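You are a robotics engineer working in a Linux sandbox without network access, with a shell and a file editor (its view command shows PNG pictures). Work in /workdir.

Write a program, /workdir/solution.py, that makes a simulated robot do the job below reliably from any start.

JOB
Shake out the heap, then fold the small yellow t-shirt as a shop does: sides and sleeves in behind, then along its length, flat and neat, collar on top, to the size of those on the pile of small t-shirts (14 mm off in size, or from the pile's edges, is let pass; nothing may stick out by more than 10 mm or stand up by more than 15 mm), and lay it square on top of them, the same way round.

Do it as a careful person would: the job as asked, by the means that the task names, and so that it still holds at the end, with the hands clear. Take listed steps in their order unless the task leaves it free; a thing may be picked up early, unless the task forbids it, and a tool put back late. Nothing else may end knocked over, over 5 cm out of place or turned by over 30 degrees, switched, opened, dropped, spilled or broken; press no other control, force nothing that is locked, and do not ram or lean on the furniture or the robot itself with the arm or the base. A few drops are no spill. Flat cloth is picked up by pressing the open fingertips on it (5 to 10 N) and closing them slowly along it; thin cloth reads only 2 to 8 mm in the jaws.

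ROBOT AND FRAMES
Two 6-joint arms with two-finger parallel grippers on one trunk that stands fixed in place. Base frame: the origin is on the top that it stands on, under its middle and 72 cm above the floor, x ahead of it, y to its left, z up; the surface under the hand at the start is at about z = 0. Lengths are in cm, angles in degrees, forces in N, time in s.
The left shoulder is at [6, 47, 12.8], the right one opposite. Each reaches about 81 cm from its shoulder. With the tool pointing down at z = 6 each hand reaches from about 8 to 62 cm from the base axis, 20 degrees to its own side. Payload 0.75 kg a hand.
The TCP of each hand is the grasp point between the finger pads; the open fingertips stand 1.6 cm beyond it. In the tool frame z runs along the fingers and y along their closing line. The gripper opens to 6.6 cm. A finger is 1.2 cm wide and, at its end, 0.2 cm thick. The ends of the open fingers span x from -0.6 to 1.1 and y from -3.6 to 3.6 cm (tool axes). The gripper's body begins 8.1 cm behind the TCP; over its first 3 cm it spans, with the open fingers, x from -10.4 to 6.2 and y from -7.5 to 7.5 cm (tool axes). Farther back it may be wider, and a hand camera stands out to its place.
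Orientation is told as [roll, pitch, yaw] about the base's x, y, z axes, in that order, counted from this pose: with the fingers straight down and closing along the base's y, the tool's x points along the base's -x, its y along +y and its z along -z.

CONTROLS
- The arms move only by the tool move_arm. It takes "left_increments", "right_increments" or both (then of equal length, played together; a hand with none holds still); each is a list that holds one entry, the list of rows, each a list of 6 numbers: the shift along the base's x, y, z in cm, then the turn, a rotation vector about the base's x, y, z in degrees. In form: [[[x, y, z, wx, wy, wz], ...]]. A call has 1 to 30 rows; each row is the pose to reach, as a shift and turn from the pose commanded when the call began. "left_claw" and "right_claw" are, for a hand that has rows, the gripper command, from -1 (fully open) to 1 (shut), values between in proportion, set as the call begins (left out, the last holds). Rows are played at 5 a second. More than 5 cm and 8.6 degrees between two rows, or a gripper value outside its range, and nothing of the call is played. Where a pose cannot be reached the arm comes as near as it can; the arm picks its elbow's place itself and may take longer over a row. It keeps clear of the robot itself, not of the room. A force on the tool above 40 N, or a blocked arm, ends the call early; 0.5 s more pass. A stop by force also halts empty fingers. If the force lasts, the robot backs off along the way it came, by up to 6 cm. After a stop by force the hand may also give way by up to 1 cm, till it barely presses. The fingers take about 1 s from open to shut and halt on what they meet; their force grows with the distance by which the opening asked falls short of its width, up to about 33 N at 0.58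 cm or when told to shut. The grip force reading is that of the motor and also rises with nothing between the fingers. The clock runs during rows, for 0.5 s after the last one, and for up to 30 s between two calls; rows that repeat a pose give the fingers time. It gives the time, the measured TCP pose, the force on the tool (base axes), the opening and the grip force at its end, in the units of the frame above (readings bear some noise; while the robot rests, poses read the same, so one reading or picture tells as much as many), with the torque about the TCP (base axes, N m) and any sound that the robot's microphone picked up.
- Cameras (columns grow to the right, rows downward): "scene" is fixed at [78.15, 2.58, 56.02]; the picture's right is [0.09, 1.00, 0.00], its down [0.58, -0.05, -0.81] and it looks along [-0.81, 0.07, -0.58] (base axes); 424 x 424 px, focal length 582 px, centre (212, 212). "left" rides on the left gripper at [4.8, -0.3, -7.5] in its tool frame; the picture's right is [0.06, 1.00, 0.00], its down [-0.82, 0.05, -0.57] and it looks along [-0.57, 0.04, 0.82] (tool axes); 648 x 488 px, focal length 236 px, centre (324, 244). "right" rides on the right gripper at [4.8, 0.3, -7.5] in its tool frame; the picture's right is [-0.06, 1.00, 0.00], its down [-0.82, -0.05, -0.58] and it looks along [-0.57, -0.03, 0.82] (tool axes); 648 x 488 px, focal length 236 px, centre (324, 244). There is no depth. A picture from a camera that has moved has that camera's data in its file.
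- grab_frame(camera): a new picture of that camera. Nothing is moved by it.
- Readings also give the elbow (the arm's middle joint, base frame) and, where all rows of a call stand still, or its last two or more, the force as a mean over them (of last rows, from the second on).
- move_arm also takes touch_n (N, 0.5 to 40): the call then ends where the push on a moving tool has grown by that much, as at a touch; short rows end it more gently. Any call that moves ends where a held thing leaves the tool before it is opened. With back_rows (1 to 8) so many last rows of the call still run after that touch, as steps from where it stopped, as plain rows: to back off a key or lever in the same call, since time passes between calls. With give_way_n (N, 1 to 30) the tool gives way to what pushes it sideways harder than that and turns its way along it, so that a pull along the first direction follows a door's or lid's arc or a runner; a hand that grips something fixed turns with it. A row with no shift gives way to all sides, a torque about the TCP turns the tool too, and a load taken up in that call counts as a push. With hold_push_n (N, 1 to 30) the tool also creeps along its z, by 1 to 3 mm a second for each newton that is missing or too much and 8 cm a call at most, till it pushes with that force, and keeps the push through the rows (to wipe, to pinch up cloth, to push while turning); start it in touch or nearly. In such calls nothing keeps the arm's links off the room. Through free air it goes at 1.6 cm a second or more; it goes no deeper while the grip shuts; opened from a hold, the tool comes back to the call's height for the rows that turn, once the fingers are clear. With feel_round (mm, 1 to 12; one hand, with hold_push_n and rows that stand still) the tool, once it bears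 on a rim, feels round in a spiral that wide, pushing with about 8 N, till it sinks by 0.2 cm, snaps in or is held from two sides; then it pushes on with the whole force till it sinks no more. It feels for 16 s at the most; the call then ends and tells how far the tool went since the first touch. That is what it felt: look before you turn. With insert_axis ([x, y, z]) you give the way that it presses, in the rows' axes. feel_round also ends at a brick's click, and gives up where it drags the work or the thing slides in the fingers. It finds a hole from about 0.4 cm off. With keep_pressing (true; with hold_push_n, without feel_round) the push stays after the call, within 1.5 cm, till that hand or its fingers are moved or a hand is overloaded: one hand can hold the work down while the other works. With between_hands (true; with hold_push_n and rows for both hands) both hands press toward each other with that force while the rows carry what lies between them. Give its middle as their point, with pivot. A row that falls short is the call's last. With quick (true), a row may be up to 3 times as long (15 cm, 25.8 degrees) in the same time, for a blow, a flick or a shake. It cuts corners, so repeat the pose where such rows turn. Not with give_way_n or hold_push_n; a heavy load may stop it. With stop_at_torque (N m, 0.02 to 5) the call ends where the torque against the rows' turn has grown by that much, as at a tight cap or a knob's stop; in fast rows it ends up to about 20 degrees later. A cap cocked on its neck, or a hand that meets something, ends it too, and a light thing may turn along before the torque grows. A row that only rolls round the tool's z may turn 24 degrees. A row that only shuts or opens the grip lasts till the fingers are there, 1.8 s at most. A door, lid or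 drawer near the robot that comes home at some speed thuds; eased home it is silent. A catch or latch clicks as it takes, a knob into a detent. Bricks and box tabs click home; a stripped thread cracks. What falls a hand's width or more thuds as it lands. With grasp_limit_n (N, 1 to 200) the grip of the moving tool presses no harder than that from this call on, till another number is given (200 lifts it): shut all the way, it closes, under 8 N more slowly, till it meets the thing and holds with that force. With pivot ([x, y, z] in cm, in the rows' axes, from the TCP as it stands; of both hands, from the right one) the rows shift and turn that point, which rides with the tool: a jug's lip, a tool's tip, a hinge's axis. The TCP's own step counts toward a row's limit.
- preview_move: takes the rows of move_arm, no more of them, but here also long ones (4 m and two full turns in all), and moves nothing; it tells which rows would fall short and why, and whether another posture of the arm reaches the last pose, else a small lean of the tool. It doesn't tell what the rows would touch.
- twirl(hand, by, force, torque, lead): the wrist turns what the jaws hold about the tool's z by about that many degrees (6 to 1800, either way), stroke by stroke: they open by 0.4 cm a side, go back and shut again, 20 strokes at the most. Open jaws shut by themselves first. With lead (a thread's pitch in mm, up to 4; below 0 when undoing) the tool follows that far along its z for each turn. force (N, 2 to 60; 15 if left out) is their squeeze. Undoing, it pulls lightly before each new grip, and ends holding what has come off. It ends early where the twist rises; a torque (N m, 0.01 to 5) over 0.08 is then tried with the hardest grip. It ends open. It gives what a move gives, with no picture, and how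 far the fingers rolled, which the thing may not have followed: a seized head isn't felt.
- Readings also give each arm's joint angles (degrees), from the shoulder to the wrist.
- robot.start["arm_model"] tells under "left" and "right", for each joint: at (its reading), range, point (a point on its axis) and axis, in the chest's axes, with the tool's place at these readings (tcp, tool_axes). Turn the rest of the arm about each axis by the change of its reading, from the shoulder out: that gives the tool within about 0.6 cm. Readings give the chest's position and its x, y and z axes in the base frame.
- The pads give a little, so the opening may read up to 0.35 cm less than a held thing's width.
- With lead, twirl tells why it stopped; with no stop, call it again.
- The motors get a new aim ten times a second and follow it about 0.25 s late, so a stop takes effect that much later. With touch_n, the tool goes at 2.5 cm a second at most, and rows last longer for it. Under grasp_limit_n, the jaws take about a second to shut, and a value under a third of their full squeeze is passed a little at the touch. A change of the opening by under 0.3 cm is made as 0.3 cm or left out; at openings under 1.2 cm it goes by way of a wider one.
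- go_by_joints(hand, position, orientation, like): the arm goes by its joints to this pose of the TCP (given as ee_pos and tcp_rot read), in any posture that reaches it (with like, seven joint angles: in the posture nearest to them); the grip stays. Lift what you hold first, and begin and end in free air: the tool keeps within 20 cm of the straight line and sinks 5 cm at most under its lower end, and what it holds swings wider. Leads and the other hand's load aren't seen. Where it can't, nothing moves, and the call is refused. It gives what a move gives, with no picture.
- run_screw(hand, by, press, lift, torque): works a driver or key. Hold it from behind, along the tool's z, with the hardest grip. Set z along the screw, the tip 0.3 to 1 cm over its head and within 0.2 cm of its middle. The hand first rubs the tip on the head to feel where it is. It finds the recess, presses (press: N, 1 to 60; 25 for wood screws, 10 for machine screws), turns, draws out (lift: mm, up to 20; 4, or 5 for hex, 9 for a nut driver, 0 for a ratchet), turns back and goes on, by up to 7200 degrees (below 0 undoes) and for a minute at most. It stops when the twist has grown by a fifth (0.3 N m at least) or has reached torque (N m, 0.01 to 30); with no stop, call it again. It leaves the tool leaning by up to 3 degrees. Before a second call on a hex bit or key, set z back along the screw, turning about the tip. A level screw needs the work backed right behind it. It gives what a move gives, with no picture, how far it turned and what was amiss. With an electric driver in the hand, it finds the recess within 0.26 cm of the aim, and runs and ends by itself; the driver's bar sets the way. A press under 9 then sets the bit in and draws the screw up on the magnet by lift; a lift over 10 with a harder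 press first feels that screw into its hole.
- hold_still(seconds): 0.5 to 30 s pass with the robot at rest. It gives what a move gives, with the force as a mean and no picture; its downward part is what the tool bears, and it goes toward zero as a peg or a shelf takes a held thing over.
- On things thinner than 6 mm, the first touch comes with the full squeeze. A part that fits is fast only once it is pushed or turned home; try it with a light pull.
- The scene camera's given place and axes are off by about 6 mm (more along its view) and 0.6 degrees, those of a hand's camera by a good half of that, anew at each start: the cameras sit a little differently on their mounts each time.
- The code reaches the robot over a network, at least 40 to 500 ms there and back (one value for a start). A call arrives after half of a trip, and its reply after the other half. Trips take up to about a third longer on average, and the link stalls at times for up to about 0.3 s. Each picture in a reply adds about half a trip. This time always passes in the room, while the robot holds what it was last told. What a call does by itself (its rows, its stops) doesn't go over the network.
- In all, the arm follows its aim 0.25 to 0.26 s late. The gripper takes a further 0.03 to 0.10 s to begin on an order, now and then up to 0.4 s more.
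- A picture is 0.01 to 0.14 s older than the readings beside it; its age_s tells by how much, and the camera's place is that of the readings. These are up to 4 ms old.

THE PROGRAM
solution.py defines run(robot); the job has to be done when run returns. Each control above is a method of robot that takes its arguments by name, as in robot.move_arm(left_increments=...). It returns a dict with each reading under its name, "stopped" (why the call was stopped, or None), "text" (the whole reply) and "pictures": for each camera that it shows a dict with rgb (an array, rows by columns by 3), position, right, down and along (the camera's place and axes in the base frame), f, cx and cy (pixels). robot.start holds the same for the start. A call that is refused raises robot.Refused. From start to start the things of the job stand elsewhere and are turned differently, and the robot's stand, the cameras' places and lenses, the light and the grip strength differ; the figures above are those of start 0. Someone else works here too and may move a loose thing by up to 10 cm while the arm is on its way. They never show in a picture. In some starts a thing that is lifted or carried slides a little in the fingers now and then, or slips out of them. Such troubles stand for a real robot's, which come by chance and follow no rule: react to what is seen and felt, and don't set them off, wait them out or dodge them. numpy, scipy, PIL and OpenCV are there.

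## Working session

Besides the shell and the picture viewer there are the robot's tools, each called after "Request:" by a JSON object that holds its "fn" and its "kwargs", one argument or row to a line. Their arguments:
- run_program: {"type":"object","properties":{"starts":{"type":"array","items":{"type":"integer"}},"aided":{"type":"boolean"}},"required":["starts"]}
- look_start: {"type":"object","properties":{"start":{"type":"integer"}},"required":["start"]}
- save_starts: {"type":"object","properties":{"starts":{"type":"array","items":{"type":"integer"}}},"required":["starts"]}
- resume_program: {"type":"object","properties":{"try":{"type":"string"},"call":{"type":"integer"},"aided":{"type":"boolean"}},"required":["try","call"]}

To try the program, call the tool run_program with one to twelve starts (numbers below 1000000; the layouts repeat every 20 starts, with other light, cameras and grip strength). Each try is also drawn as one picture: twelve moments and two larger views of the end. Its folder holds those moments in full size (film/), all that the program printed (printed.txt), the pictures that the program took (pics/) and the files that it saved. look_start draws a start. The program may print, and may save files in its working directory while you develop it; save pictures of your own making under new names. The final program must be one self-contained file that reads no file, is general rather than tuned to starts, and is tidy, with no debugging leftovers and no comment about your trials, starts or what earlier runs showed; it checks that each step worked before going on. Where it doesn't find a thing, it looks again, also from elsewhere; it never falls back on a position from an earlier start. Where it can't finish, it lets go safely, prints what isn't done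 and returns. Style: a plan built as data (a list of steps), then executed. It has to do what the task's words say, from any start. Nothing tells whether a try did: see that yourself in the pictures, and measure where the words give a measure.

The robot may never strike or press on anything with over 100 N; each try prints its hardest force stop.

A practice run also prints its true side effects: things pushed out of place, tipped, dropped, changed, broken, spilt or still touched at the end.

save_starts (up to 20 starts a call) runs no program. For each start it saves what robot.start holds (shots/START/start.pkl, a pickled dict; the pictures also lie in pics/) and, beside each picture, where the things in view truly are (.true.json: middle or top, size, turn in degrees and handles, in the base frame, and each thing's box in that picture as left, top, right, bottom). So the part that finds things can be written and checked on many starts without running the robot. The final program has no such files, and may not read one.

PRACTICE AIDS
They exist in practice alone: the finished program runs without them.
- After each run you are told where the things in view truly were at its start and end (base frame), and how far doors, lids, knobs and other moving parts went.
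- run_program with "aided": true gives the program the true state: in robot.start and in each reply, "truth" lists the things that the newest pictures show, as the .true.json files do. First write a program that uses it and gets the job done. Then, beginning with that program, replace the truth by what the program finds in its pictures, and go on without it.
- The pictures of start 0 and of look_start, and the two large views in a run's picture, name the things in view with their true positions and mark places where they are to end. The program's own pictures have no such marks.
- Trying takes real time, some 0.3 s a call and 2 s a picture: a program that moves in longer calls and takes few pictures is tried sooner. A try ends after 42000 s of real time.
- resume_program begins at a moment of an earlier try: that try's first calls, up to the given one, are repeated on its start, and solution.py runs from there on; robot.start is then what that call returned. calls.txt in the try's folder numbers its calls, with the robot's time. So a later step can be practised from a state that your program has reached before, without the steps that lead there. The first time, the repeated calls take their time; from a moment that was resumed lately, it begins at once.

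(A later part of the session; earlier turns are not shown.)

```bash
cd /workdir; ls; ls src dev; wc -l src/* dev/*.py solution.py; cat build.sh
```

```text
build.sh
dev
pics
runs
shots
solution.py
src
start0
view
dev:
__pycache__
cal.py
cal_004_start0.pkl
cal_004_start2.pkl
core.py
dry.sh
ex.py
fake.py
k1.py
lib.py
mont.py
pin.py
raw.py
rec.py
rt.py
s007.py
seq.py
show.py
t1.py
t2.py
t3.py
t4.py
t5.py
t6.py
tr.py
vis.py

src:
a_base.py
b_see.py
c_move.py
d_cloth.py
f_hands.py
   137 src/a_base.py
   192 src/b_see.py
    75 src/c_move.py
   193 src/d_cloth.py
   192 src/f_hands.py
   131 dev/cal.py
   789 dev/core.py
    64 dev/ex.py
    78 dev/fake.py
    23 dev/k1.py
    79 dev/lib.py
    16 dev/mont.py
    17 dev/pin.py
    11 dev/raw.py
    39 dev/rec.py
     8 dev/rt.py
   150 dev/s007.py
    21 dev/seq.py
    43 dev/show.py
    18 dev/t1.py
    17 dev/t2.py
    38 dev/t3.py
    25 dev/t4.py
    20 dev/t5.py
     5 dev/t6.py
    14 dev/tr.py
    12 dev/vis.py
   150 solution.py
  2557 total
#!/bin/sh
cd /workdir; cat src/[a-z]_*.py > dev/core.py
```

```bash
cd /workdir; cat src/a_base.py src/b_see.py src/c_move.py
```

```text
import contextlib
import itertools
from typing import NamedTuple

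import cv2
import numpy as np
from scipy.ndimage import (binary_fill_holes, distance_transform_edt, gaussian_filter1d, map_coordinates,
                           maximum_filter1d, minimum_filter1d)
from scipy.optimize import least_squares
from scipy.spatial import cKDTree
from scipy.spatial.transform import Rotation

# ---------------------------------------------------------------- geometry

HANDS = ("left", "right")
SIDE = {"left": 1, "right": -1}
OTHER = {"left": "right", "right": "left"}
SHOULDER = {hand: np.array([6.0, 47.0 * SIDE[hand], 12.8]) for hand in HANDS}
UPPER_ARM, FOREARM, WRIST_TO_TIP, TCP_TO_TIP = 30.6, 30.0, 21.6, 1.6
FULL_GAP = 6.6
UP = np.array([0.0, 0.0, 1.0])


def norm(v):
    return np.sqrt(np.square(v).sum(-1))


def unit(v):
    return np.asarray(v, float) / max(norm(v), 1e-9)


def at(point, z=0.0):
    """The point at height z over or under the given one."""
    return np.array([point[0], point[1], z], float)


def heading(degrees):
    return np.array([np.cos(np.radians(degrees)), np.sin(np.radians(degrees)), 0.0])


def azimuth(v):
    return np.degrees(np.arctan2(v[1], v[0]))


def wrap(degrees):
    return (degrees + 180) % 360 - 180


def turn(vector):
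    """Rotation matrix of a rotation vector in degrees."""
    return cv2.Rodrigues(np.radians(np.asarray(vector, float)))[0]


def turn_between(a, b):
    return Rotation.from_matrix(b @ a.T).as_rotvec(degrees=True)


def attitude(yaw, lean=0.0, toward=None):
    """The fingers turned by yaw, their tips leaning toward an azimuth (the yaw, if none is given)."""
    return turn(lean * heading((yaw if toward is None else toward) - 90)) @ turn(yaw * UP)


class Pose(NamedTuple):
    """The point between the fingertips, and the hand's turn from pointing straight down."""
    tip: np.ndarray
    rot: np.ndarray

    @property
    def tcp(self):
        return self.tip + TCP_TO_TIP * self.rot[:, 2]

    def shifted(self, by):
        return Pose(self.tip + by, self.rot)

    def toward(self, other, part):
        return Pose(self.tip + part * (other.tip - self.tip),
                    turn(part * turn_between(self.rot, other.rot)) @ self.rot)


def outward(hand, point):
    """Azimuth of a point as seen from the hand's shoulder."""
    return azimuth(at(point) - SHOULDER[hand])


def joint_lines(hand, pose):
    """A point on each of the six joint axes and its direction, from the shoulder out."""
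    shoulder, along = SHOULDER[hand], -pose.rot[:, 2]
    wrist = pose.tip - WRIST_TO_TIP * along
    span = np.clip(norm(wrist - shoulder), 5, UPPER_ARM + FOREARM - 0.01)
    across = heading(outward(hand, wrist) + 90)
    rise = np.degrees(np.arccos((UPPER_ARM ** 2 + span ** 2 - FOREARM ** 2) / (2 * UPPER_ARM * span)))
    elbow = shoulder + UPPER_ARM * turn(-rise * across) @ unit(wrist - shoulder)
    forearm = unit(wrist - elbow)
    hinge = unit(forearm[[1, 2, 0]] * along[[2, 0, 1]] - forearm[[2, 0, 1]] * along[[1, 2, 0]])
    return [(shoulder, UP), (shoulder, across), (elbow, across), (wrist, forearm), (wrist, hinge), (wrist, along)]


def displaced(lines, offsets, point, rot):
    """Where a frame on the hand gets to when each joint is turned by its offset."""
    for (origin, axis), offset in zip(lines[::-1], offsets[::-1]):
        step = turn(axis * offset)
        point, rot = origin + step @ (point - origin), step @ rot
    return point, rot


# Balls (x, y, z, radius) round the fingers, their rail, the camera, the motor and the wrist, from the fingertips.
HAND_BALLS = np.array([[0, 0, 1.5, 1.5], [0, -2, 6.5, 2.6], [0, 2, 6.5, 2.6], [0, -5, 11.2, 3.4], [0, 5, 11.2, 3.4],
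                       [-3, 0, 12, 4], [7, 0, 13, 4.6], [0, 0, 17, 4], [0, 0, 21.6, 4.5]])


def arm_balls(pose, lines):
    """Balls that cover the hand and the forearm."""
    return np.r_[np.c_[pose.tip + HAND_BALLS[:, :3] @ pose.rot.T, HAND_BALLS[:, 3]],
                 np.c_[np.linspace(lines[3][0], lines[2][0], 6)[1:], np.full(5, 4.0)]]


def room_between(poses):
    a, b = (arm_balls(poses[hand], joint_lines(hand, poses[hand])) for hand in HANDS)
    return (norm(a[:, None, :3] - b[:, :3]) - a[:, 3:] - b[:, 3]).min()


def in_reach(hand, pose, spare=1.0):
    """Whether the arm gets there with its wrist bent and clear of the table, the post, the wall and itself."""
    lines = joint_lines(hand, pose)
    _, (shoulder, across), (elbow, _), (wrist, forearm), (_, hinge), (_, along) = lines
    bend = np.degrees(np.arccos(np.clip(forearm @ along, -1, 1)))
    if not (norm(wrist - shoulder) < 59.8 - spare and 12 + 6 * spare < bend < 125 - 5 * spare
            and hinge @ across > -0.5 + 0.3 * spare and hinge @ pose.rot[:, 1] > -0.98 + 0.05 * spare):
        return False
    balls = arm_balls(pose, lines)
    centres, radii = balls[:, :3], balls[:, 3]
    body = slice(3, len(HAND_BALLS))
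    own_arm = np.r_[[at(shoulder, 4)], np.linspace(shoulder, elbow, 6)[:-1]]
    return bool(min((centres[body, 2] - radii[body]).min(),
                    (norm(centres[:, :2]) - radii - np.where(centres[:, 2] < 10, 4.0, 2.5)).min(),
                    (norm(centres[body, None] - own_arm).min(1) - radii[body]).min() - 5,
                    SHOULDER["left"][1] + 2.5 - elbow[1]) > spare)
# ---------------------------------------------------------------- cameras

CELL = 0.25
MAP_ORIGIN = np.array([-4.0, -68.0])
MAP = np.stack(np.meshgrid(np.arange(MAP_ORIGIN[0], 74, CELL), np.arange(MAP_ORIGIN[1], 50, CELL), [0.0],
                           indexing="ij"), -1)[:, :, 0]
# How far each camera's data may be off: six joint offsets, then the mount's shift and turn.
SPREAD = {"left": np.array([1.2, 0.5, 0.5, 3, 3, 3, 0.25, 0.25, 0.25, 0.3, 0.3, 0.3]),
          "right": np.array([1.2, 0.5, 0.5, 3, 3, 3, 0.25, 0.25, 0.25, 0.3, 0.3, 0.3]),
          "scene": np.array([0.5, 0.5, 0.8, 0.5, 0.5, 0.5])}

# Corners round one finger, from its tip.
FINGER = np.array([[-0.6, 0, 0], [0.6, 0, 0], [-0.6, 0.3, 0], [-1.6, 0, 7], [1.4, 0, 7], [-1.9, 4.5, 6], [1.4, 4.5, 6],
                   [-2, 5, 9], [3, 0, 9]])


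def blur(image, sigma):
    return cv2.GaussianBlur(np.asarray(image, np.float32), (0, 0), sigma)


def disc(radius):
    return cv2.getStructuringElement(cv2.MORPH_ELLIPSE, (2 * radius + 1, 2 * radius + 1))


def grown(mask, radius):
    return cv2.dilate(mask.astype(np.uint8), disc(radius)) > 0


def shrunk(mask, radius):
    return cv2.erode(mask.astype(np.uint8), disc(radius)) > 0


def largest(mask):
    count, labels, stats, _ = cv2.connectedComponentsWithStats(mask.astype(np.uint8))
    return labels == 1 + stats[1:, cv2.CC_STAT_AREA].argmax() if count > 1 else mask


class View:
    """One picture, its camera's place, and what each pixel shows by its colour."""

    def __init__(self, camera, picture, reading=None, gap=FULL_GAP):
        self.camera, self.rgb, self.focal, self.reading, self.gap = camera, picture["rgb"], picture["f"], reading, gap
        self.centre = np.array([picture["cx"], picture["cy"]]) - 0.5
        axes = np.array([picture["right"], picture["down"], picture["along"]]).T
        self.told = np.array(picture["position"], float), Rotation.from_matrix(axes).as_matrix()
        self.place, self.axes = self.told
        self.lines = joint_lines(camera, reading) if camera in HANDS else []
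        self.light = np.log(self.rgb.sum(2, dtype=np.float32) + 30)
        self._sort_colours()

    def _sort_colours(self):
        """Colours are judged against the table's, which takes out the camera's cast and exposure."""
        smooth = blur(self.rgb, 0.8) + 3
        red, green, blue = np.log(smooth).transpose(2, 0, 1)
        warm, gold, level = red - green, green - blue, smooth.sum(2)
        rows, columns = np.indices(level.shape)
        rays = self.rays(np.stack([columns, rows], -1))
        spots = self.place + rays * (self.place[2] / np.maximum(-rays[..., 2:], 1e-3))
        table = (abs(spots[..., 0] - 35) < 30) & (abs(spots[..., 1] + 5) < 50) & (warm > 0.2) & (level > 130)
        if table.sum() < 500:
            table = level >= np.median(level)
        warm0, gold0, level0 = (np.median(a[table]) for a in (warm, gold, level))
        self.tint = (gold - gold0) - 1.5 * (warm - warm0)
        self.pale = (gold0 + warm0) - (gold + warm)
        self.level = level / level0
        self.yellow = (self.tint > 0.23) & (self.pale < 0.35) & (self.level > 0.2)
        self.wood = shrunk((abs(self.tint) < 0.2) & (abs(self.pale) < 0.4) & (self.level > 0.35), 2)

    def correct(self, error):
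        (place, axes), self.error = self.told, error
        self.place, self.axes = displaced(self.lines, error[:-6], place + axes @ error[-6:-3], axes @ turn(error[-3:]))

    def open_pixels(self):
        """The pixels that the camera's own fingers leave free."""
        fingers = np.zeros(self.light.shape, np.uint8)
        if self.reading:
            tip, rot = displaced(self.lines, self.error[:-6], *self.reading)
            for side in (1, -1):
                corners = tip + ((FINGER + [0, self.gap / 2, 0]) * [1, side, 1]) @ rot.T
                cv2.fillConvexPoly(fingers, cv2.convexHull(self.pixels(corners).astype(np.int32)), 1)
        return ~grown(fingers, 9)

    def rays(self, pixels):
        flat = (pixels - self.centre) / self.focal
        return np.concatenate([flat, np.ones_like(flat[..., :1])], -1) @ self.axes.T

    def spots(self, pixels, z=0.0):
        rays = self.rays(pixels)
        return self.place + rays * ((z - self.place[2]) / rays[..., 2:])

    def pixels(self, points):
        local = (points - self.place) @ self.axes
        return self.centre + self.focal * local[..., :2] / np.maximum(local[..., 2:], 1e-2)

    def sample(self, image, points):
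        """The values that an image of this view has at a grid of points; zero outside of the view."""
        where = np.clip(self.pixels(points), -9, 9999).astype(np.float32)
        return cv2.remap(np.asarray(image, np.float32), where, None, cv2.INTER_LINEAR)


def feature_matches(views):
    """Pairs of pixels that show the same spot of the room, for the pairs of views of one hand."""
    sift = cv2.SIFT_create(2000, contrastThreshold=0.01)
    found = [sift.detectAndCompute(cv2.cvtColor(view.rgb, cv2.COLOR_RGB2GRAY), None) for view in views]
    matches = []
    for (a, (keys_a, marks_a)), (b, (keys_b, marks_b)) in itertools.combinations(zip(views, found), 2):
        if a.camera != b.camera or min(len(keys_a), len(keys_b)) < 25:
            continue
        pairs = np.array([keys_a[best.queryIdx].pt + keys_b[best.trainIdx].pt
                          for best, second in cv2.BFMatcher().knnMatch(marks_a, marks_b, k=2)
                          if best.distance < 0.75 * second.distance]).reshape(-1, 4) - 0.25
        pairs = pairs[norm(pairs[:, :2] - pairs[:, 2:]) > 3]
        if len(pairs) < 25:
            continue
        _, agree = cv2.findEssentialMat((pairs[:, :2] - a.centre) / a.focal, (pairs[:, 2:] - b.centre) / b.focal,
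                                        np.eye(3), cv2.RANSAC, 0.999, 1 / a.focal)
        if agree is not None and np.count_nonzero(agree) >= 22:
            pairs = pairs[agree.ravel() > 0]
            matches.append((a, b, pairs[::1 + len(pairs) // 150]))
    return matches


def grain_map(view):
    """The table's grain as seen from straight above, and where the view shows it."""
    shown = (view.sample(view.wood, MAP) > 0.5) & (norm(MAP - at(view.place)) < 1.7 * view.place[2])
    light = view.sample(blur(view.light, 0.8), MAP) * shown
    fine, coarse = (blur(light, sigma) / (blur(shown, sigma) + 1e-4) for sigma in (0.7, 2.5))
    shown = shrunk(shown, 3)
    return np.clip(fine - coarse, -0.05, 0.05) * shown, shown


def grain_matches(views, search, half=14):
    """Pairs of pixels that show the same spot of the table, each with a weight for either direction."""
    matches = []
    grains = [grain_map(view) for view in views]
    wide = half + search
    for (a, (grain_a, shown_a)), (b, (grain_b, shown_b)) in itertools.combinations(zip(views, grains), 2):
        shared = cv2.blur(np.float32(shown_a & shown_b), (2 * half + 1, 2 * half + 1))
        rows = []
        for i, j in wide + 18 * np.argwhere(shared[wide:-wide:18, wide:-wide:18] > 0.97):
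            score = cv2.matchTemplate(grain_b[i - wide:i + wide + 1, j - wide:j + wide + 1],
                                      grain_a[i - half:i + half + 1, j - half:j + half + 1], cv2.TM_CCOEFF_NORMED)
            u, v = np.unravel_index(score.argmax(), score.shape)
            if score[u, v] < 0.55 or min(u, v) == 0 or max(u, v) == 2 * search:
                continue
            peak = score[u - 1:u + 2, v - 1:v + 2].astype(float)
            slope = np.array([peak[2, 1] - peak[0, 1], peak[1, 2] - peak[1, 0]]) / 2
            skew = (peak[0, 2] + peak[2, 0] - peak[2, 2] - peak[0, 0]) / 4
            curve = np.array([[2 * peak[1, 1] - peak[2, 1] - peak[0, 1], skew],
                              [skew, 2 * peak[1, 1] - peak[1, 2] - peak[1, 0]]])
            sharpness, directions = np.linalg.eigh(curve)
            if sharpness[0] > 1e-6:
                shift = np.clip(np.linalg.solve(curve, slope), -1, 1) + [u - search, v - search]
                weight = (directions * np.sqrt(sharpness / sharpness[1]) * [0.5, 1]).T
                rows.append(np.r_[a.pixels(MAP[i, j]), b.pixels(MAP[i, j] + at(shift * CELL)), weight.ravel()])
        if len(rows) > 3:
            matches.append((a, b, np.array(rows)))
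    return matches


def fit_camera_errors(views):
    """The errors that make all views agree, and for each hand how many spots of the table bear them out."""
    def errors(scaled):
        return {name: part * SPREAD[name] for name, part in zip(SPREAD, np.split(scaled, [12, 24]))}

    def off_line(a, b, pairs):
        rays_a, rays_b, base = a.rays(pairs[:, :2]), b.rays(pairs[:, 2:]), b.place - a.place
        plane_a, plane_b = np.cross(base, rays_a), np.cross(base, rays_b)
        scale = np.hypot(norm(plane_b @ a.axes[:, :2]), norm(plane_a @ b.axes[:, :2]))
        return a.focal * (rays_a * plane_b).sum(1) / scale

    def off_spot(a, b, rows):
        apart = (a.spots(rows[:, :2]) - b.spots(rows[:, 2:4]))[:, :2]
        return np.einsum("nij,nj->ni", rows[:, 4:].reshape(-1, 2, 2), apart) / 0.1

    def misfit(scaled):
        for view in views:
            view.correct(errors(scaled)[view.camera])
        off = np.concatenate([[0.0]] + [off_line(*m) for m in features] + [off_spot(*m).ravel() for m in grain])
        return np.r_[off / (1 + off ** 2) ** 0.4, 1.5 * scaled]

    features, grain, scaled = feature_matches(views), [], np.zeros(30)
    for search in (0, 12, 6):
        if search:
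            grain = grain_matches(views, search)
        scaled = least_squares(misfit, scaled, max_nfev=30, ftol=1e-4).x
        misfit(scaled)
    support = {hand: sum(int((norm(off_spot(*m)) < 1).sum()) for m in grain if hand in (m[0].camera, m[1].camera))
               for hand in HANDS}
    return errors(scaled), support


# ---------------------------------------------------------------- arms

class Setback(Exception):
    """A step did not work out."""


class Arms:
    """Moves the fingertips to true poses, making up for the errors that the cameras have shown."""

    def __init__(self, robot):
        self.robot, self.state = robot, robot.start
        self.errors = {name: 0 * spread for name, spread in SPREAD.items()}
        self.command = {hand: self.reading(hand) for hand in HANDS}
        self.aim = dict(self.command)

    def reading(self, hand):
        rot = Rotation.from_euler("xyz", self.state[hand + "_tcp_rot"], degrees=True).as_matrix()
        return Pose(np.array(self.state[hand + "_ee_pos"]) - TCP_TO_TIP * rot[:, 2], rot)

    def pose(self, hand):
        reading = self.reading(hand)
        return Pose(*displaced(joint_lines(hand, reading), self.errors[hand][:6], *reading))

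    def gap(self, hand):
        return self.state[hand + "_finger_gap"]

    def look(self, camera, picture=None):
        picture = picture or self.robot.grab_frame(camera=camera)["pictures"][camera]
        view = View(camera, picture, *((self.reading(camera), self.gap(camera)) if camera in HANDS else ()))
        view.correct(self.errors[camera])
        return view

    def play(self, paths, gaps=None, **options):
        """Play one pose a row for each hand; gaps are the finger openings to set at the start."""
        count = max(map(len, paths.values()))
        for first in range(0, count, 30):
            call, ends = dict(options), {}
            for hand, path in paths.items():
                poses = [path[min(row, len(path) - 1)] for row in range(first, min(first + 30, count))]
                told = [Pose(*displaced(joint_lines(hand, p), -self.errors[hand][:6], *p)) for p in poses]
                start = self.command[hand]
                call[hand + "_increments"] = [[np.r_[p.tcp - start.tcp, turn_between(start.rot, p.rot)].tolist()
                                               for p in told]]
                if gaps and hand in gaps:
                    call[hand + "_claw"] = float(1 - 2 * gaps[hand] / FULL_GAP)
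                ends[hand] = told[-1], poses[-1]
            self.state = self.robot.move_arm(**call)
            for hand in paths:
                self.command[hand], self.aim[hand] = ends[hand]
                if self.state["stopped"] or "hold_push_n" in options:
                    self.take_stock(hand)
            if self.state["stopped"]:
                return False
        return True

    def take_stock(self, hand):
        """Count the next move from where the hand has got to, which makes up for its trailing."""
        self.command[hand], self.aim[hand] = self.reading(hand), self.pose(hand)

    def move(self, *stations, gaps=None, step=4.5, rest=0, **options):
        """Go through stations ({hand: pose}) on straight lines, by step cm a row at the most."""
        quick = step > 4.5
        paths = {hand: [self.aim[hand]] for station in stations for hand in station}
        for station in stations:
            legs = {hand: (path[-1], station.get(hand, path[-1])) for hand, path in paths.items()}
            rows = max(max(norm(b.tip - a.tip) / step, norm(turn_between(a.rot, b.rot)) / (20 if quick else 7.5))
                       for a, b in legs.values())
            rows = max(1, int(np.ceil(rows)))
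            for hand, (a, b) in legs.items():
                paths[hand] += [a.toward(b, (row + 1) / rows) for row in range(rows)]
        if quick:
            options["quick"] = True
        return self.play({hand: path[1:] + path[-1:] * rest for hand, path in paths.items()}, gaps, **options)
```

```bash
cd /workdir; cat src/d_cloth.py src/f_hands.py
```

```text
# ---------------------------------------------------------------- the shirt as seen from above

# The shirt's pattern: how far each place is from the middle line, and how far down from the collar.
NAPE, NECK, SEAM, CUFF_TOP, CUFF_END = (0, 1.2), (4.4, 0), (11.2, 3.3), (20.0, 10.2), (16.2, 16.0)
ARMPIT, HEM_CORNER, HEM_MIDDLE = (12.4, 14.8), (12.7, 34.2), (0, 34.6)
HALF_PATTERN = np.array([NAPE, NECK, SEAM, CUFF_TOP, CUFF_END, ARMPIT, HEM_CORNER, HEM_MIDDLE], float)
PATTERN = np.r_[HALF_PATTERN, HALF_PATTERN[-2:0:-1] * [-1, 1]]
PACE = 0.5


class Frame(NamedTuple):
    """Where a shirt lies: the point between the collar's two tips, and the azimuth from hem to collar."""
    origin: np.ndarray
    up: float

    @property
    def axes(self):
        return np.array([heading(self.up + 90), -heading(self.up)])

    def point(self, place, side=1):
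        return self.origin + np.multiply(place, [side, 1]) @ self.axes

    def place(self, points):
        return (points - self.origin) @ self.axes.T


LEVEL = Frame(np.zeros(3), 0.0)


def paced(loop, smoothing):
    """Evenly spaced points along a closed line, running anticlockwise, and the outward normal at each."""
    loop = loop if cv2.contourArea(np.float32(loop[:, :2]), True) > 0 else loop[::-1]
    loop = np.r_[loop, loop[:1]]
    run = np.r_[0, np.cumsum(norm(np.diff(loop, axis=0)))]
    points = np.stack([np.interp(np.arange(0, run[-1], PACE), run, column) for column in loop.T], 1)
    ahead = gaussian_filter1d(points, smoothing, axis=0, order=1, mode="wrap")
    return points, np.cross(ahead, UP) / np.maximum(norm(ahead), 1e-6)[:, None]


class Patch:
    """A region of the map with its outline."""

    def __init__(self, mask, seen):
        self.mask, self.seen = binary_fill_holes(largest(blur(mask, 0.8) > 0.5)), seen
        self.area = self.mask.sum() * CELL ** 2
        self.depth = CELL * (distance_transform_edt(self.mask) - distance_transform_edt(~self.mask) + 0.5 - self.mask)
        self.outline = self.normals = np.zeros((0, 3))
        if self.area > 4:
            cells = max(cv2.findContours(np.uint8(self.mask), cv2.RETR_EXTERNAL, cv2.CHAIN_APPROX_NONE)[0], key=len)
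            loop = gaussian_filter1d(MAP[cells[:, 0, 1], cells[:, 0, 0]], 0.8, axis=0, mode="wrap")
            self.outline, self.normals = paced(loop, 1.2)
            self.outline += self.normals * CELL / 2
            self.centre = MAP[self.mask].mean(0)
        self.in_sight = on_map(shrunk(seen, 3), self.outline) > 0.5

    def corners(self):
        """The outline's convex corners, each with its inward direction and how sharp it is."""
        def bend(reach):
            back, ahead = (np.roll(self.outline, by, 0) - self.outline for by in (reach, -reach))
            return wrap(azimuth(ahead.T) - azimuth(-back.T)), back + ahead

        (fine, _), (coarse, inward) = bend(2), bend(5)
        sharpness = np.minimum(fine + 15, coarse) / 90
        peaks = (fine + coarse == maximum_filter1d(fine + coarse, 9, mode="wrap")) & (sharpness > 0.4)
        peaks &= minimum_filter1d(self.in_sight, 5, mode="wrap")
        return [Corner(self.outline[i], unit(inward[i]), min(sharpness[i], 1.0)) for i in np.flatnonzero(peaks)]


class Corner(NamedTuple):
    point: np.ndarray
    inward: np.ndarray
    worth: float


def on_map(values, points):
    cells = (np.asarray(points)[..., :2] - MAP_ORIGIN) / CELL
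    return map_coordinates(np.float32(values), cells.reshape(-1, 2).T, order=1, mode="nearest").reshape(cells.shape[:-1])


def seen_from(view, pixels, z):
    seen = view.sample(view.open_pixels(), MAP + z * UP) > 0.99
    return Patch(seen & (view.sample(pixels, MAP + z * UP) > 0.5), seen)


def common(patches):
    """What some view shows and no view rules out."""
    shown = np.any([patch.mask for patch in patches], 0)
    ruled_out = np.any([patch.seen & (patch.depth < -CELL) for patch in patches], 0)
    return Patch(shown & ~ruled_out, np.any([patch.seen for patch in patches], 0))


class Cloth:
    """The yellow shirt on the table, from several views."""

    def __init__(self, views, z=0.3):
        self.views, self.z = views, z
        self.sights = [seen_from(view, view.yellow, z) for view in views]
        self.patch = common(self.sights)

    def loose_ends(self):
        """Corners to take hold of. Those that lie flat show at one spot from all sides, and are worth more."""
        found = [(view, corner) for view, sight in zip(self.views, self.sights) if sight.area > 4
                 for corner in sight.corners() if on_map(self.patch.depth, corner.point) > -0.8]
        ends = [corner._replace(worth=0.3 * corner.worth) for corner in self.patch.corners()]
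        for view, corner in found:
            alike = [(v, c) for v, c in found if norm(c.point - corner.point) < 0.7 and c.inward @ corner.inward > 0.7]
            slants = [(v.place - corner.point) / v.place[2] for v, _ in alike]
            flat = min(max(norm(a - b) for a in slants for b in slants) / 0.6, 1)
            point, inward, worth = (np.mean(values, 0) for values in zip(*(c for _, c in alike)))
            ends.append(Corner(point, unit(inward), worth * (0.5 + 0.5 * flat)))
        kept = []
        for end in sorted(ends, key=lambda end: -end.worth):
            if all(norm(end.point - other.point) > 2.5 for other in kept):
                kept.append(end)
        return kept


class Match:
    """A pattern laid over a patch so that as much of their outlines as can be runs together."""

    def __init__(self, patch, frame, pattern=PATTERN):
        self.patch, self.frame = patch, frame
        own_edge, own_normals = paced(LEVEL.point(pattern), 1.2)
        self.places = LEVEL.place(own_edge)
        outline, normals = patch.outline[patch.in_sight], patch.normals[patch.in_sight]
        tree = cKDTree(np.c_[outline, 2 * normals])
        for reach in (2.5, 2.0, 1.5, 1.5, 1.0, 1.0, 1.0, 1.0):
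            rot = turn(self.frame.up * UP)
            edge = self.frame.origin + own_edge @ rot.T
            apart, nearest = tree.query(np.c_[edge, 2 * own_normals @ rot.T])
            self.support = np.exp(-0.5 * (apart / reach) ** 2)
            normal = normals[nearest]
            slopes = np.c_[normal[:, :2], np.cross(edge - self.frame.origin, normal)[:, 2]] * self.support[:, None]
            off = ((outline[nearest] - edge) * normal).sum(1) * self.support
            change = np.linalg.solve(slopes.T @ slopes + 0.1 * np.eye(3), slopes.T @ off)
            self.frame = Frame(self.frame.origin + at(change), self.frame.up + np.degrees(change[2]))
        cells = (self.frame.point(pattern)[:, :2] - MAP_ORIGIN) / CELL
        inside = cv2.fillPoly(np.zeros(patch.mask.shape, np.uint8), [np.int32(cells[:, ::-1].round())], 1) > 0
        self.filled = (inside & patch.mask).sum() / max(inside.sum(), 1)
        self.spilt = (patch.mask & ~grown(inside, 4)).sum() / patch.mask.sum()
        self.score = self.support.mean() - 0.7 * self.spilt

    def near(self, place, side, radius):
        """How well the outline bears out the pattern round one of its places, from 0 to 1."""
        return self.support[norm(self.places - np.multiply(place, [side, 1])) < radius].mean()


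def best_match(patch):
    """Tries the pattern in every direction, at the shift that most pieces of the outline vote for."""
    outline, normals = patch.outline[patch.in_sight], patch.normals[patch.in_sight]
    own_edge, own_normals = paced(LEVEL.point(PATTERN), 1.2)
    guesses = []
    for up in range(0, 360, 6):
        rot = turn(up * UP)
        ours, theirs = np.nonzero(normals @ (own_normals @ rot.T).T > 0.96)
        shifts = outline[ours] - (own_edge @ rot.T)[theirs] - patch.centre
        votes = blur(np.histogram2d(shifts[:, 0], shifts[:, 1], 80, [[-40, 40]] * 2)[0], 1.2)
        middles = np.indices(votes.shape).transpose(1, 2, 0) - 39.5 - 17 * heading(up)[:2]
        votes *= norm(middles) < 11
        best = np.unravel_index(votes.argmax(), votes.shape)
        guesses.append((votes[best], Frame(patch.centre + at(np.subtract(best, 39.5)), up)))
    peaks = maximum_filter1d([votes for votes, _ in guesses], 3, mode="wrap")
    return max((Match(patch, frame) for (votes, frame), peak in zip(guesses, peaks) if votes == peak),
               key=lambda match: match.score)


class Box(NamedTuple):
    """A folded shirt: its middle, the azimuth of its collar, its width and its length."""
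    centre: np.ndarray
    up: float
    width: float
    length: float

    @property
    def frame(self):
        return Frame(self.centre, self.up)

    def beyond(self, points):
        """How far points lie outside the nearest edge."""
        return (abs(self.frame.place(points)) - [self.width / 2, self.length / 2]).max(-1)


def fit_box(patch, up):
    def box(values):
        return Box(at(values), *values[2:])

    outline = patch.outline[patch.in_sight]
    facing = np.exp(4j * np.radians(azimuth(patch.normals[patch.in_sight].T) - up)).sum()
    up += np.degrees(np.angle(facing)) / 4
    guess = np.r_[patch.centre[:2], up, np.ptp(Frame(patch.centre, up).place(outline), axis=0) - 1]
    return box(least_squares(lambda values: box(values).beyond(outline), guess, loss="cauchy", f_scale=0.5).x)


# ---------------------------------------------------------------- taking hold of cloth

# From here the two hands' cameras see the whole work area, and each is out of the other's way.
PARK = {hand: Pose(np.array([27, 4 + 24.5 * SIDE[hand], 40]), attitude(-90 * SIDE[hand], 15)) for hand in HANDS}
CAMERA_PLACE = np.array([-4.8, 0, 9.1])
HOVER, PINCH_FORCE, EMPTY_GAP = 4.0, 8.0, 0.07


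class Grip(NamedTuple):
    """Where to pinch, the azimuth of the closing line, by how much it may differ, and the opening."""
    point: np.ndarray
    line: float
    play: float = 30
    gap: float = 3.5


def wish(tip, spin=0.0, lean=0.0, toward=0.0):
    """A place for the fingertips, with the hand's turn from where it stood, upright, when it took hold."""
    return Pose(tip, attitude(spin, lean, toward))


def holds(hand, grip):
    """The ways in which a hand can make a grip, as (cost, yaw, pose), the easiest first."""
    found = []
    for off, flip in itertools.product(np.arange(-grip.play, grip.play + 1, 15), (-90, 90)):
        yaw = grip.line + off + flip
        for lean in (0, 10, -10, 20, -20, 30, 40):
            pose = Pose(at(grip.point), attitude(yaw, lean))
            if in_reach(hand, pose) and in_reach(hand, above(pose)):
                roll = wrap(yaw - outward(hand, pose.tip))
                found.append((abs(off) / 30 + abs(lean) / 25 + (roll / 110) ** 2, yaw, pose))
    return sorted(found, key=lambda hold: hold[0])


def above(pose):
    return pose.shifted(HOVER * UP + 5 * pose.rot[:, 2])


def reachable(hand, pose):
    """The pose, leaning from or to the shoulder just enough for the arm's reach."""
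    leaning = (Pose(pose.tip, attitude(0, lean, outward(hand, pose.tip)) @ pose.rot)
               for lean in sorted(range(-40, 66, 5), key=abs))
    return next((pose for pose in leaning if in_reach(hand, pose)), None)


def eased(station):
    """The same places with the hands leaning just enough for reach and for room between them."""
    for lean, facing in itertools.product(range(0, 51, 5), (True, False)):
        poses = {}
        for hand, (tip, rot) in station.items():
            toward = azimuth({**PARK, **station}[OTHER[hand]].tip - tip) if facing else outward(hand, tip)
            poses[hand] = reachable(hand, Pose(tip, attitude(0, lean, toward) @ rot))
        if None not in poses.values() and room_between({**PARK, **poses}) > 1:
            return poses
        if None in poses.values() and not lean:
            break
    raise Setback("a place is out of reach")


def passable(start, end):
    longest = max(norm(pose.tip - start[hand].tip) for hand, pose in end.items())
    for part in np.linspace(0, 1, 4 + int(longest / 8))[1:-1]:
        between = {hand: start[hand].toward(pose, part) for hand, pose in end.items()}
        if room_between({**PARK, **between}) < 0 or not all(in_reach(*item, 0) for item in between.items()):
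            return False
    return True


def way(start, end, halvings=2):
    """Stations that lead from start to end."""
    if passable(start, end):
        return [end]
    if not halvings:
        raise Setback("the way is blocked")
    middle = eased({hand: start[hand].toward(pose, 0.5) for hand, pose in end.items()})
    return way(start, middle, halvings - 1) + way(middle, end, halvings - 1)


def route_poses(start, yaws, wishes):
    stations = [start]
    for wished in wishes:
        end = eased({hand: Pose(tip, rot @ attitude(yaws[hand])) for hand, (tip, rot) in wished.items()})
        stations += way(stations[-1], end)
    return stations[1:]


def choose_holds(grips, route, hands=HANDS):
    """Which hand makes which grip, and how, so that the route (a function of {hand: grip}) can be gone after it."""
    options = []
    for order in itertools.permutations(hands, len(grips)):
        shares = dict(zip(order, grips))
        if route(shares):
            for choice in itertools.product(*(holds(*share) for share in shares.items())):
                cost = sum(cost - SIDE[hand] * pose.tip[1] / 20 for hand, (cost, _, pose) in zip(order, choice))
                options.append((cost, shares, choice))
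    tries = 0
    for _, shares, choice in sorted(options, key=lambda option: option[0]):
        yaws, poses = ({hand: hold[k] for hand, hold in zip(shares, choice)} for k in (1, 2))
        if tries < 60 and room_between({**PARK, **poses}) > 1:
            tries += 1
            with contextlib.suppress(Setback):
                way(PARK, {hand: above(pose) for hand, pose in poses.items()})
                last = route_poses(poses, yaws, route(shares))[-1]
                way(PARK, {hand: above(pose) for hand, pose in last.items()})
                return shares, yaws, poses
    raise Setback("the hands cannot get at the cloth there")


def viewpoints(target, slant, bearing, distance=30):
    """Poses of the right hand whose camera sees the target past the fingers, from that side; the easiest first."""
    sight = -np.cos(np.radians(slant)) * UP - np.sin(np.radians(slant)) * heading(bearing)
    poses = []
    for yaw in range(0, 360, 15):
        rot = attitude(yaw, slant, bearing + 180) @ attitude(0, -50)
        poses.append(Pose(target - distance * sight - rot @ CAMERA_PLACE, rot))
    return sorted((pose for pose in poses if in_reach("right", pose, 2)),
                  key=lambda pose: -pose.rot[2, 2] - 0.2 * pose.rot[:, 0] @ heading(outward("right", pose.tip)))


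def outline_shift(patch, closer, point):
    """By how much a closer look shows the outline round a point shifted, and how ill it fits even so."""
    near = patch.outline[norm(patch.outline - at(point)) < 5]
    near = near[on_map(shrunk(closer.seen, 3), near) > 0.5]
    if len(near) < 6:
        return np.zeros(3), 0.0
    shifts = np.array([(x, y, 0) for x, y in itertools.product(np.arange(-1.5, 1.51, 0.1), repeat=2)])
    misfits = np.minimum(abs(on_map(closer.depth, near + shifts[:, None])), 1.5).mean(1)
    best = np.argmin(misfits + 0.08 * norm(shifts))
    return shifts[best], misfits[best]


class Hands(Arms):
    """Pinches cloth, carries it along a route and lets go."""

    def __init__(self, robot):
        super().__init__(robot)
        self.yaws = {}

    def park(self):
        stations = [PARK]
        with contextlib.suppress(Setback):
            stations = way(self.aim, PARK)
        self.move(*stations, step=10, rest=1, gaps=dict.fromkeys(HANDS, FULL_GAP))

    def survey(self, z=0.3):
        self.park()
        return Cloth([self.look(hand) for hand in HANDS], z)

    def take(self, cloth, grips, route, hands=HANDS, floor=0.0, flat=True):
        """Pinches the cloth; returns {hand: grip}. The outline of flat cloth is used to aim from close by."""
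        grips, self.yaws, poses = choose_holds(grips, route, hands)
        poses = {hand: pose.shifted(floor * UP) for hand, pose in poses.items()}
        self.go(*way(self.aim, {**PARK, **{hand: above(pose) for hand, pose in poses.items()}}),
                {hand: pose.shifted((HOVER + cloth.z - floor) * UP) for hand, pose in poses.items()},
                step=10, rest=1, gaps={hand: grip.gap for hand, grip in grips.items()})
        for hand, grip in grips.items():
            self.take_stock(hand)
            closer = Cloth([self.look(hand)], cloth.z).patch
            shift, misfit = outline_shift(cloth.patch, closer, grip.point)
            self.robot.say("aim", hand, np.round(grip.point, 1), np.round(shift, 1), round(misfit, 2))  # DEV
            if flat and misfit < 0.3:
                poses[hand] = poses[hand].shifted(shift)
        self.move(*({hand: pose.shifted(z * UP) for hand, pose in poses.items()} for z in (0.9, 0.1)), step=3)
        self.play({hand: [self.aim[hand]] * 3 for hand in grips}, dict.fromkeys(grips, 0), hold_push_n=PINCH_FORCE)
        self.check_hold()
        return grips

    def go(self, *stations, **options):
        if not self.move(*stations, **options):
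            raise Setback(self.state["stopped"])

    def check_hold(self):
        if any(self.gap(hand) < EMPTY_GAP for hand in self.yaws):
            raise Setback("the cloth is not in the fingers")

    def carry(self, wishes, **options):
        self.go(*route_poses(self.aim, self.yaws, wishes), **options)
        self.check_hold()

    def let_go(self, gap=3.0, brush=np.zeros(3)):
        """Opens the fingers, brushes them along by so much to lay the pinched end down, and draws them back."""
        paths = {}
        for hand in self.yaws:
            here = self.aim[hand]
            there = here.shifted(brush)
            paths[hand] = [here, here.toward(there, 0.15), here.toward(there, 0.55), there] + [there.toward(above(there), part)
                                                                          for part in (0.2, 0.55, 1)]
        if paths:
            self.play(paths, dict.fromkeys(paths, gap))
        self.yaws = {}
```

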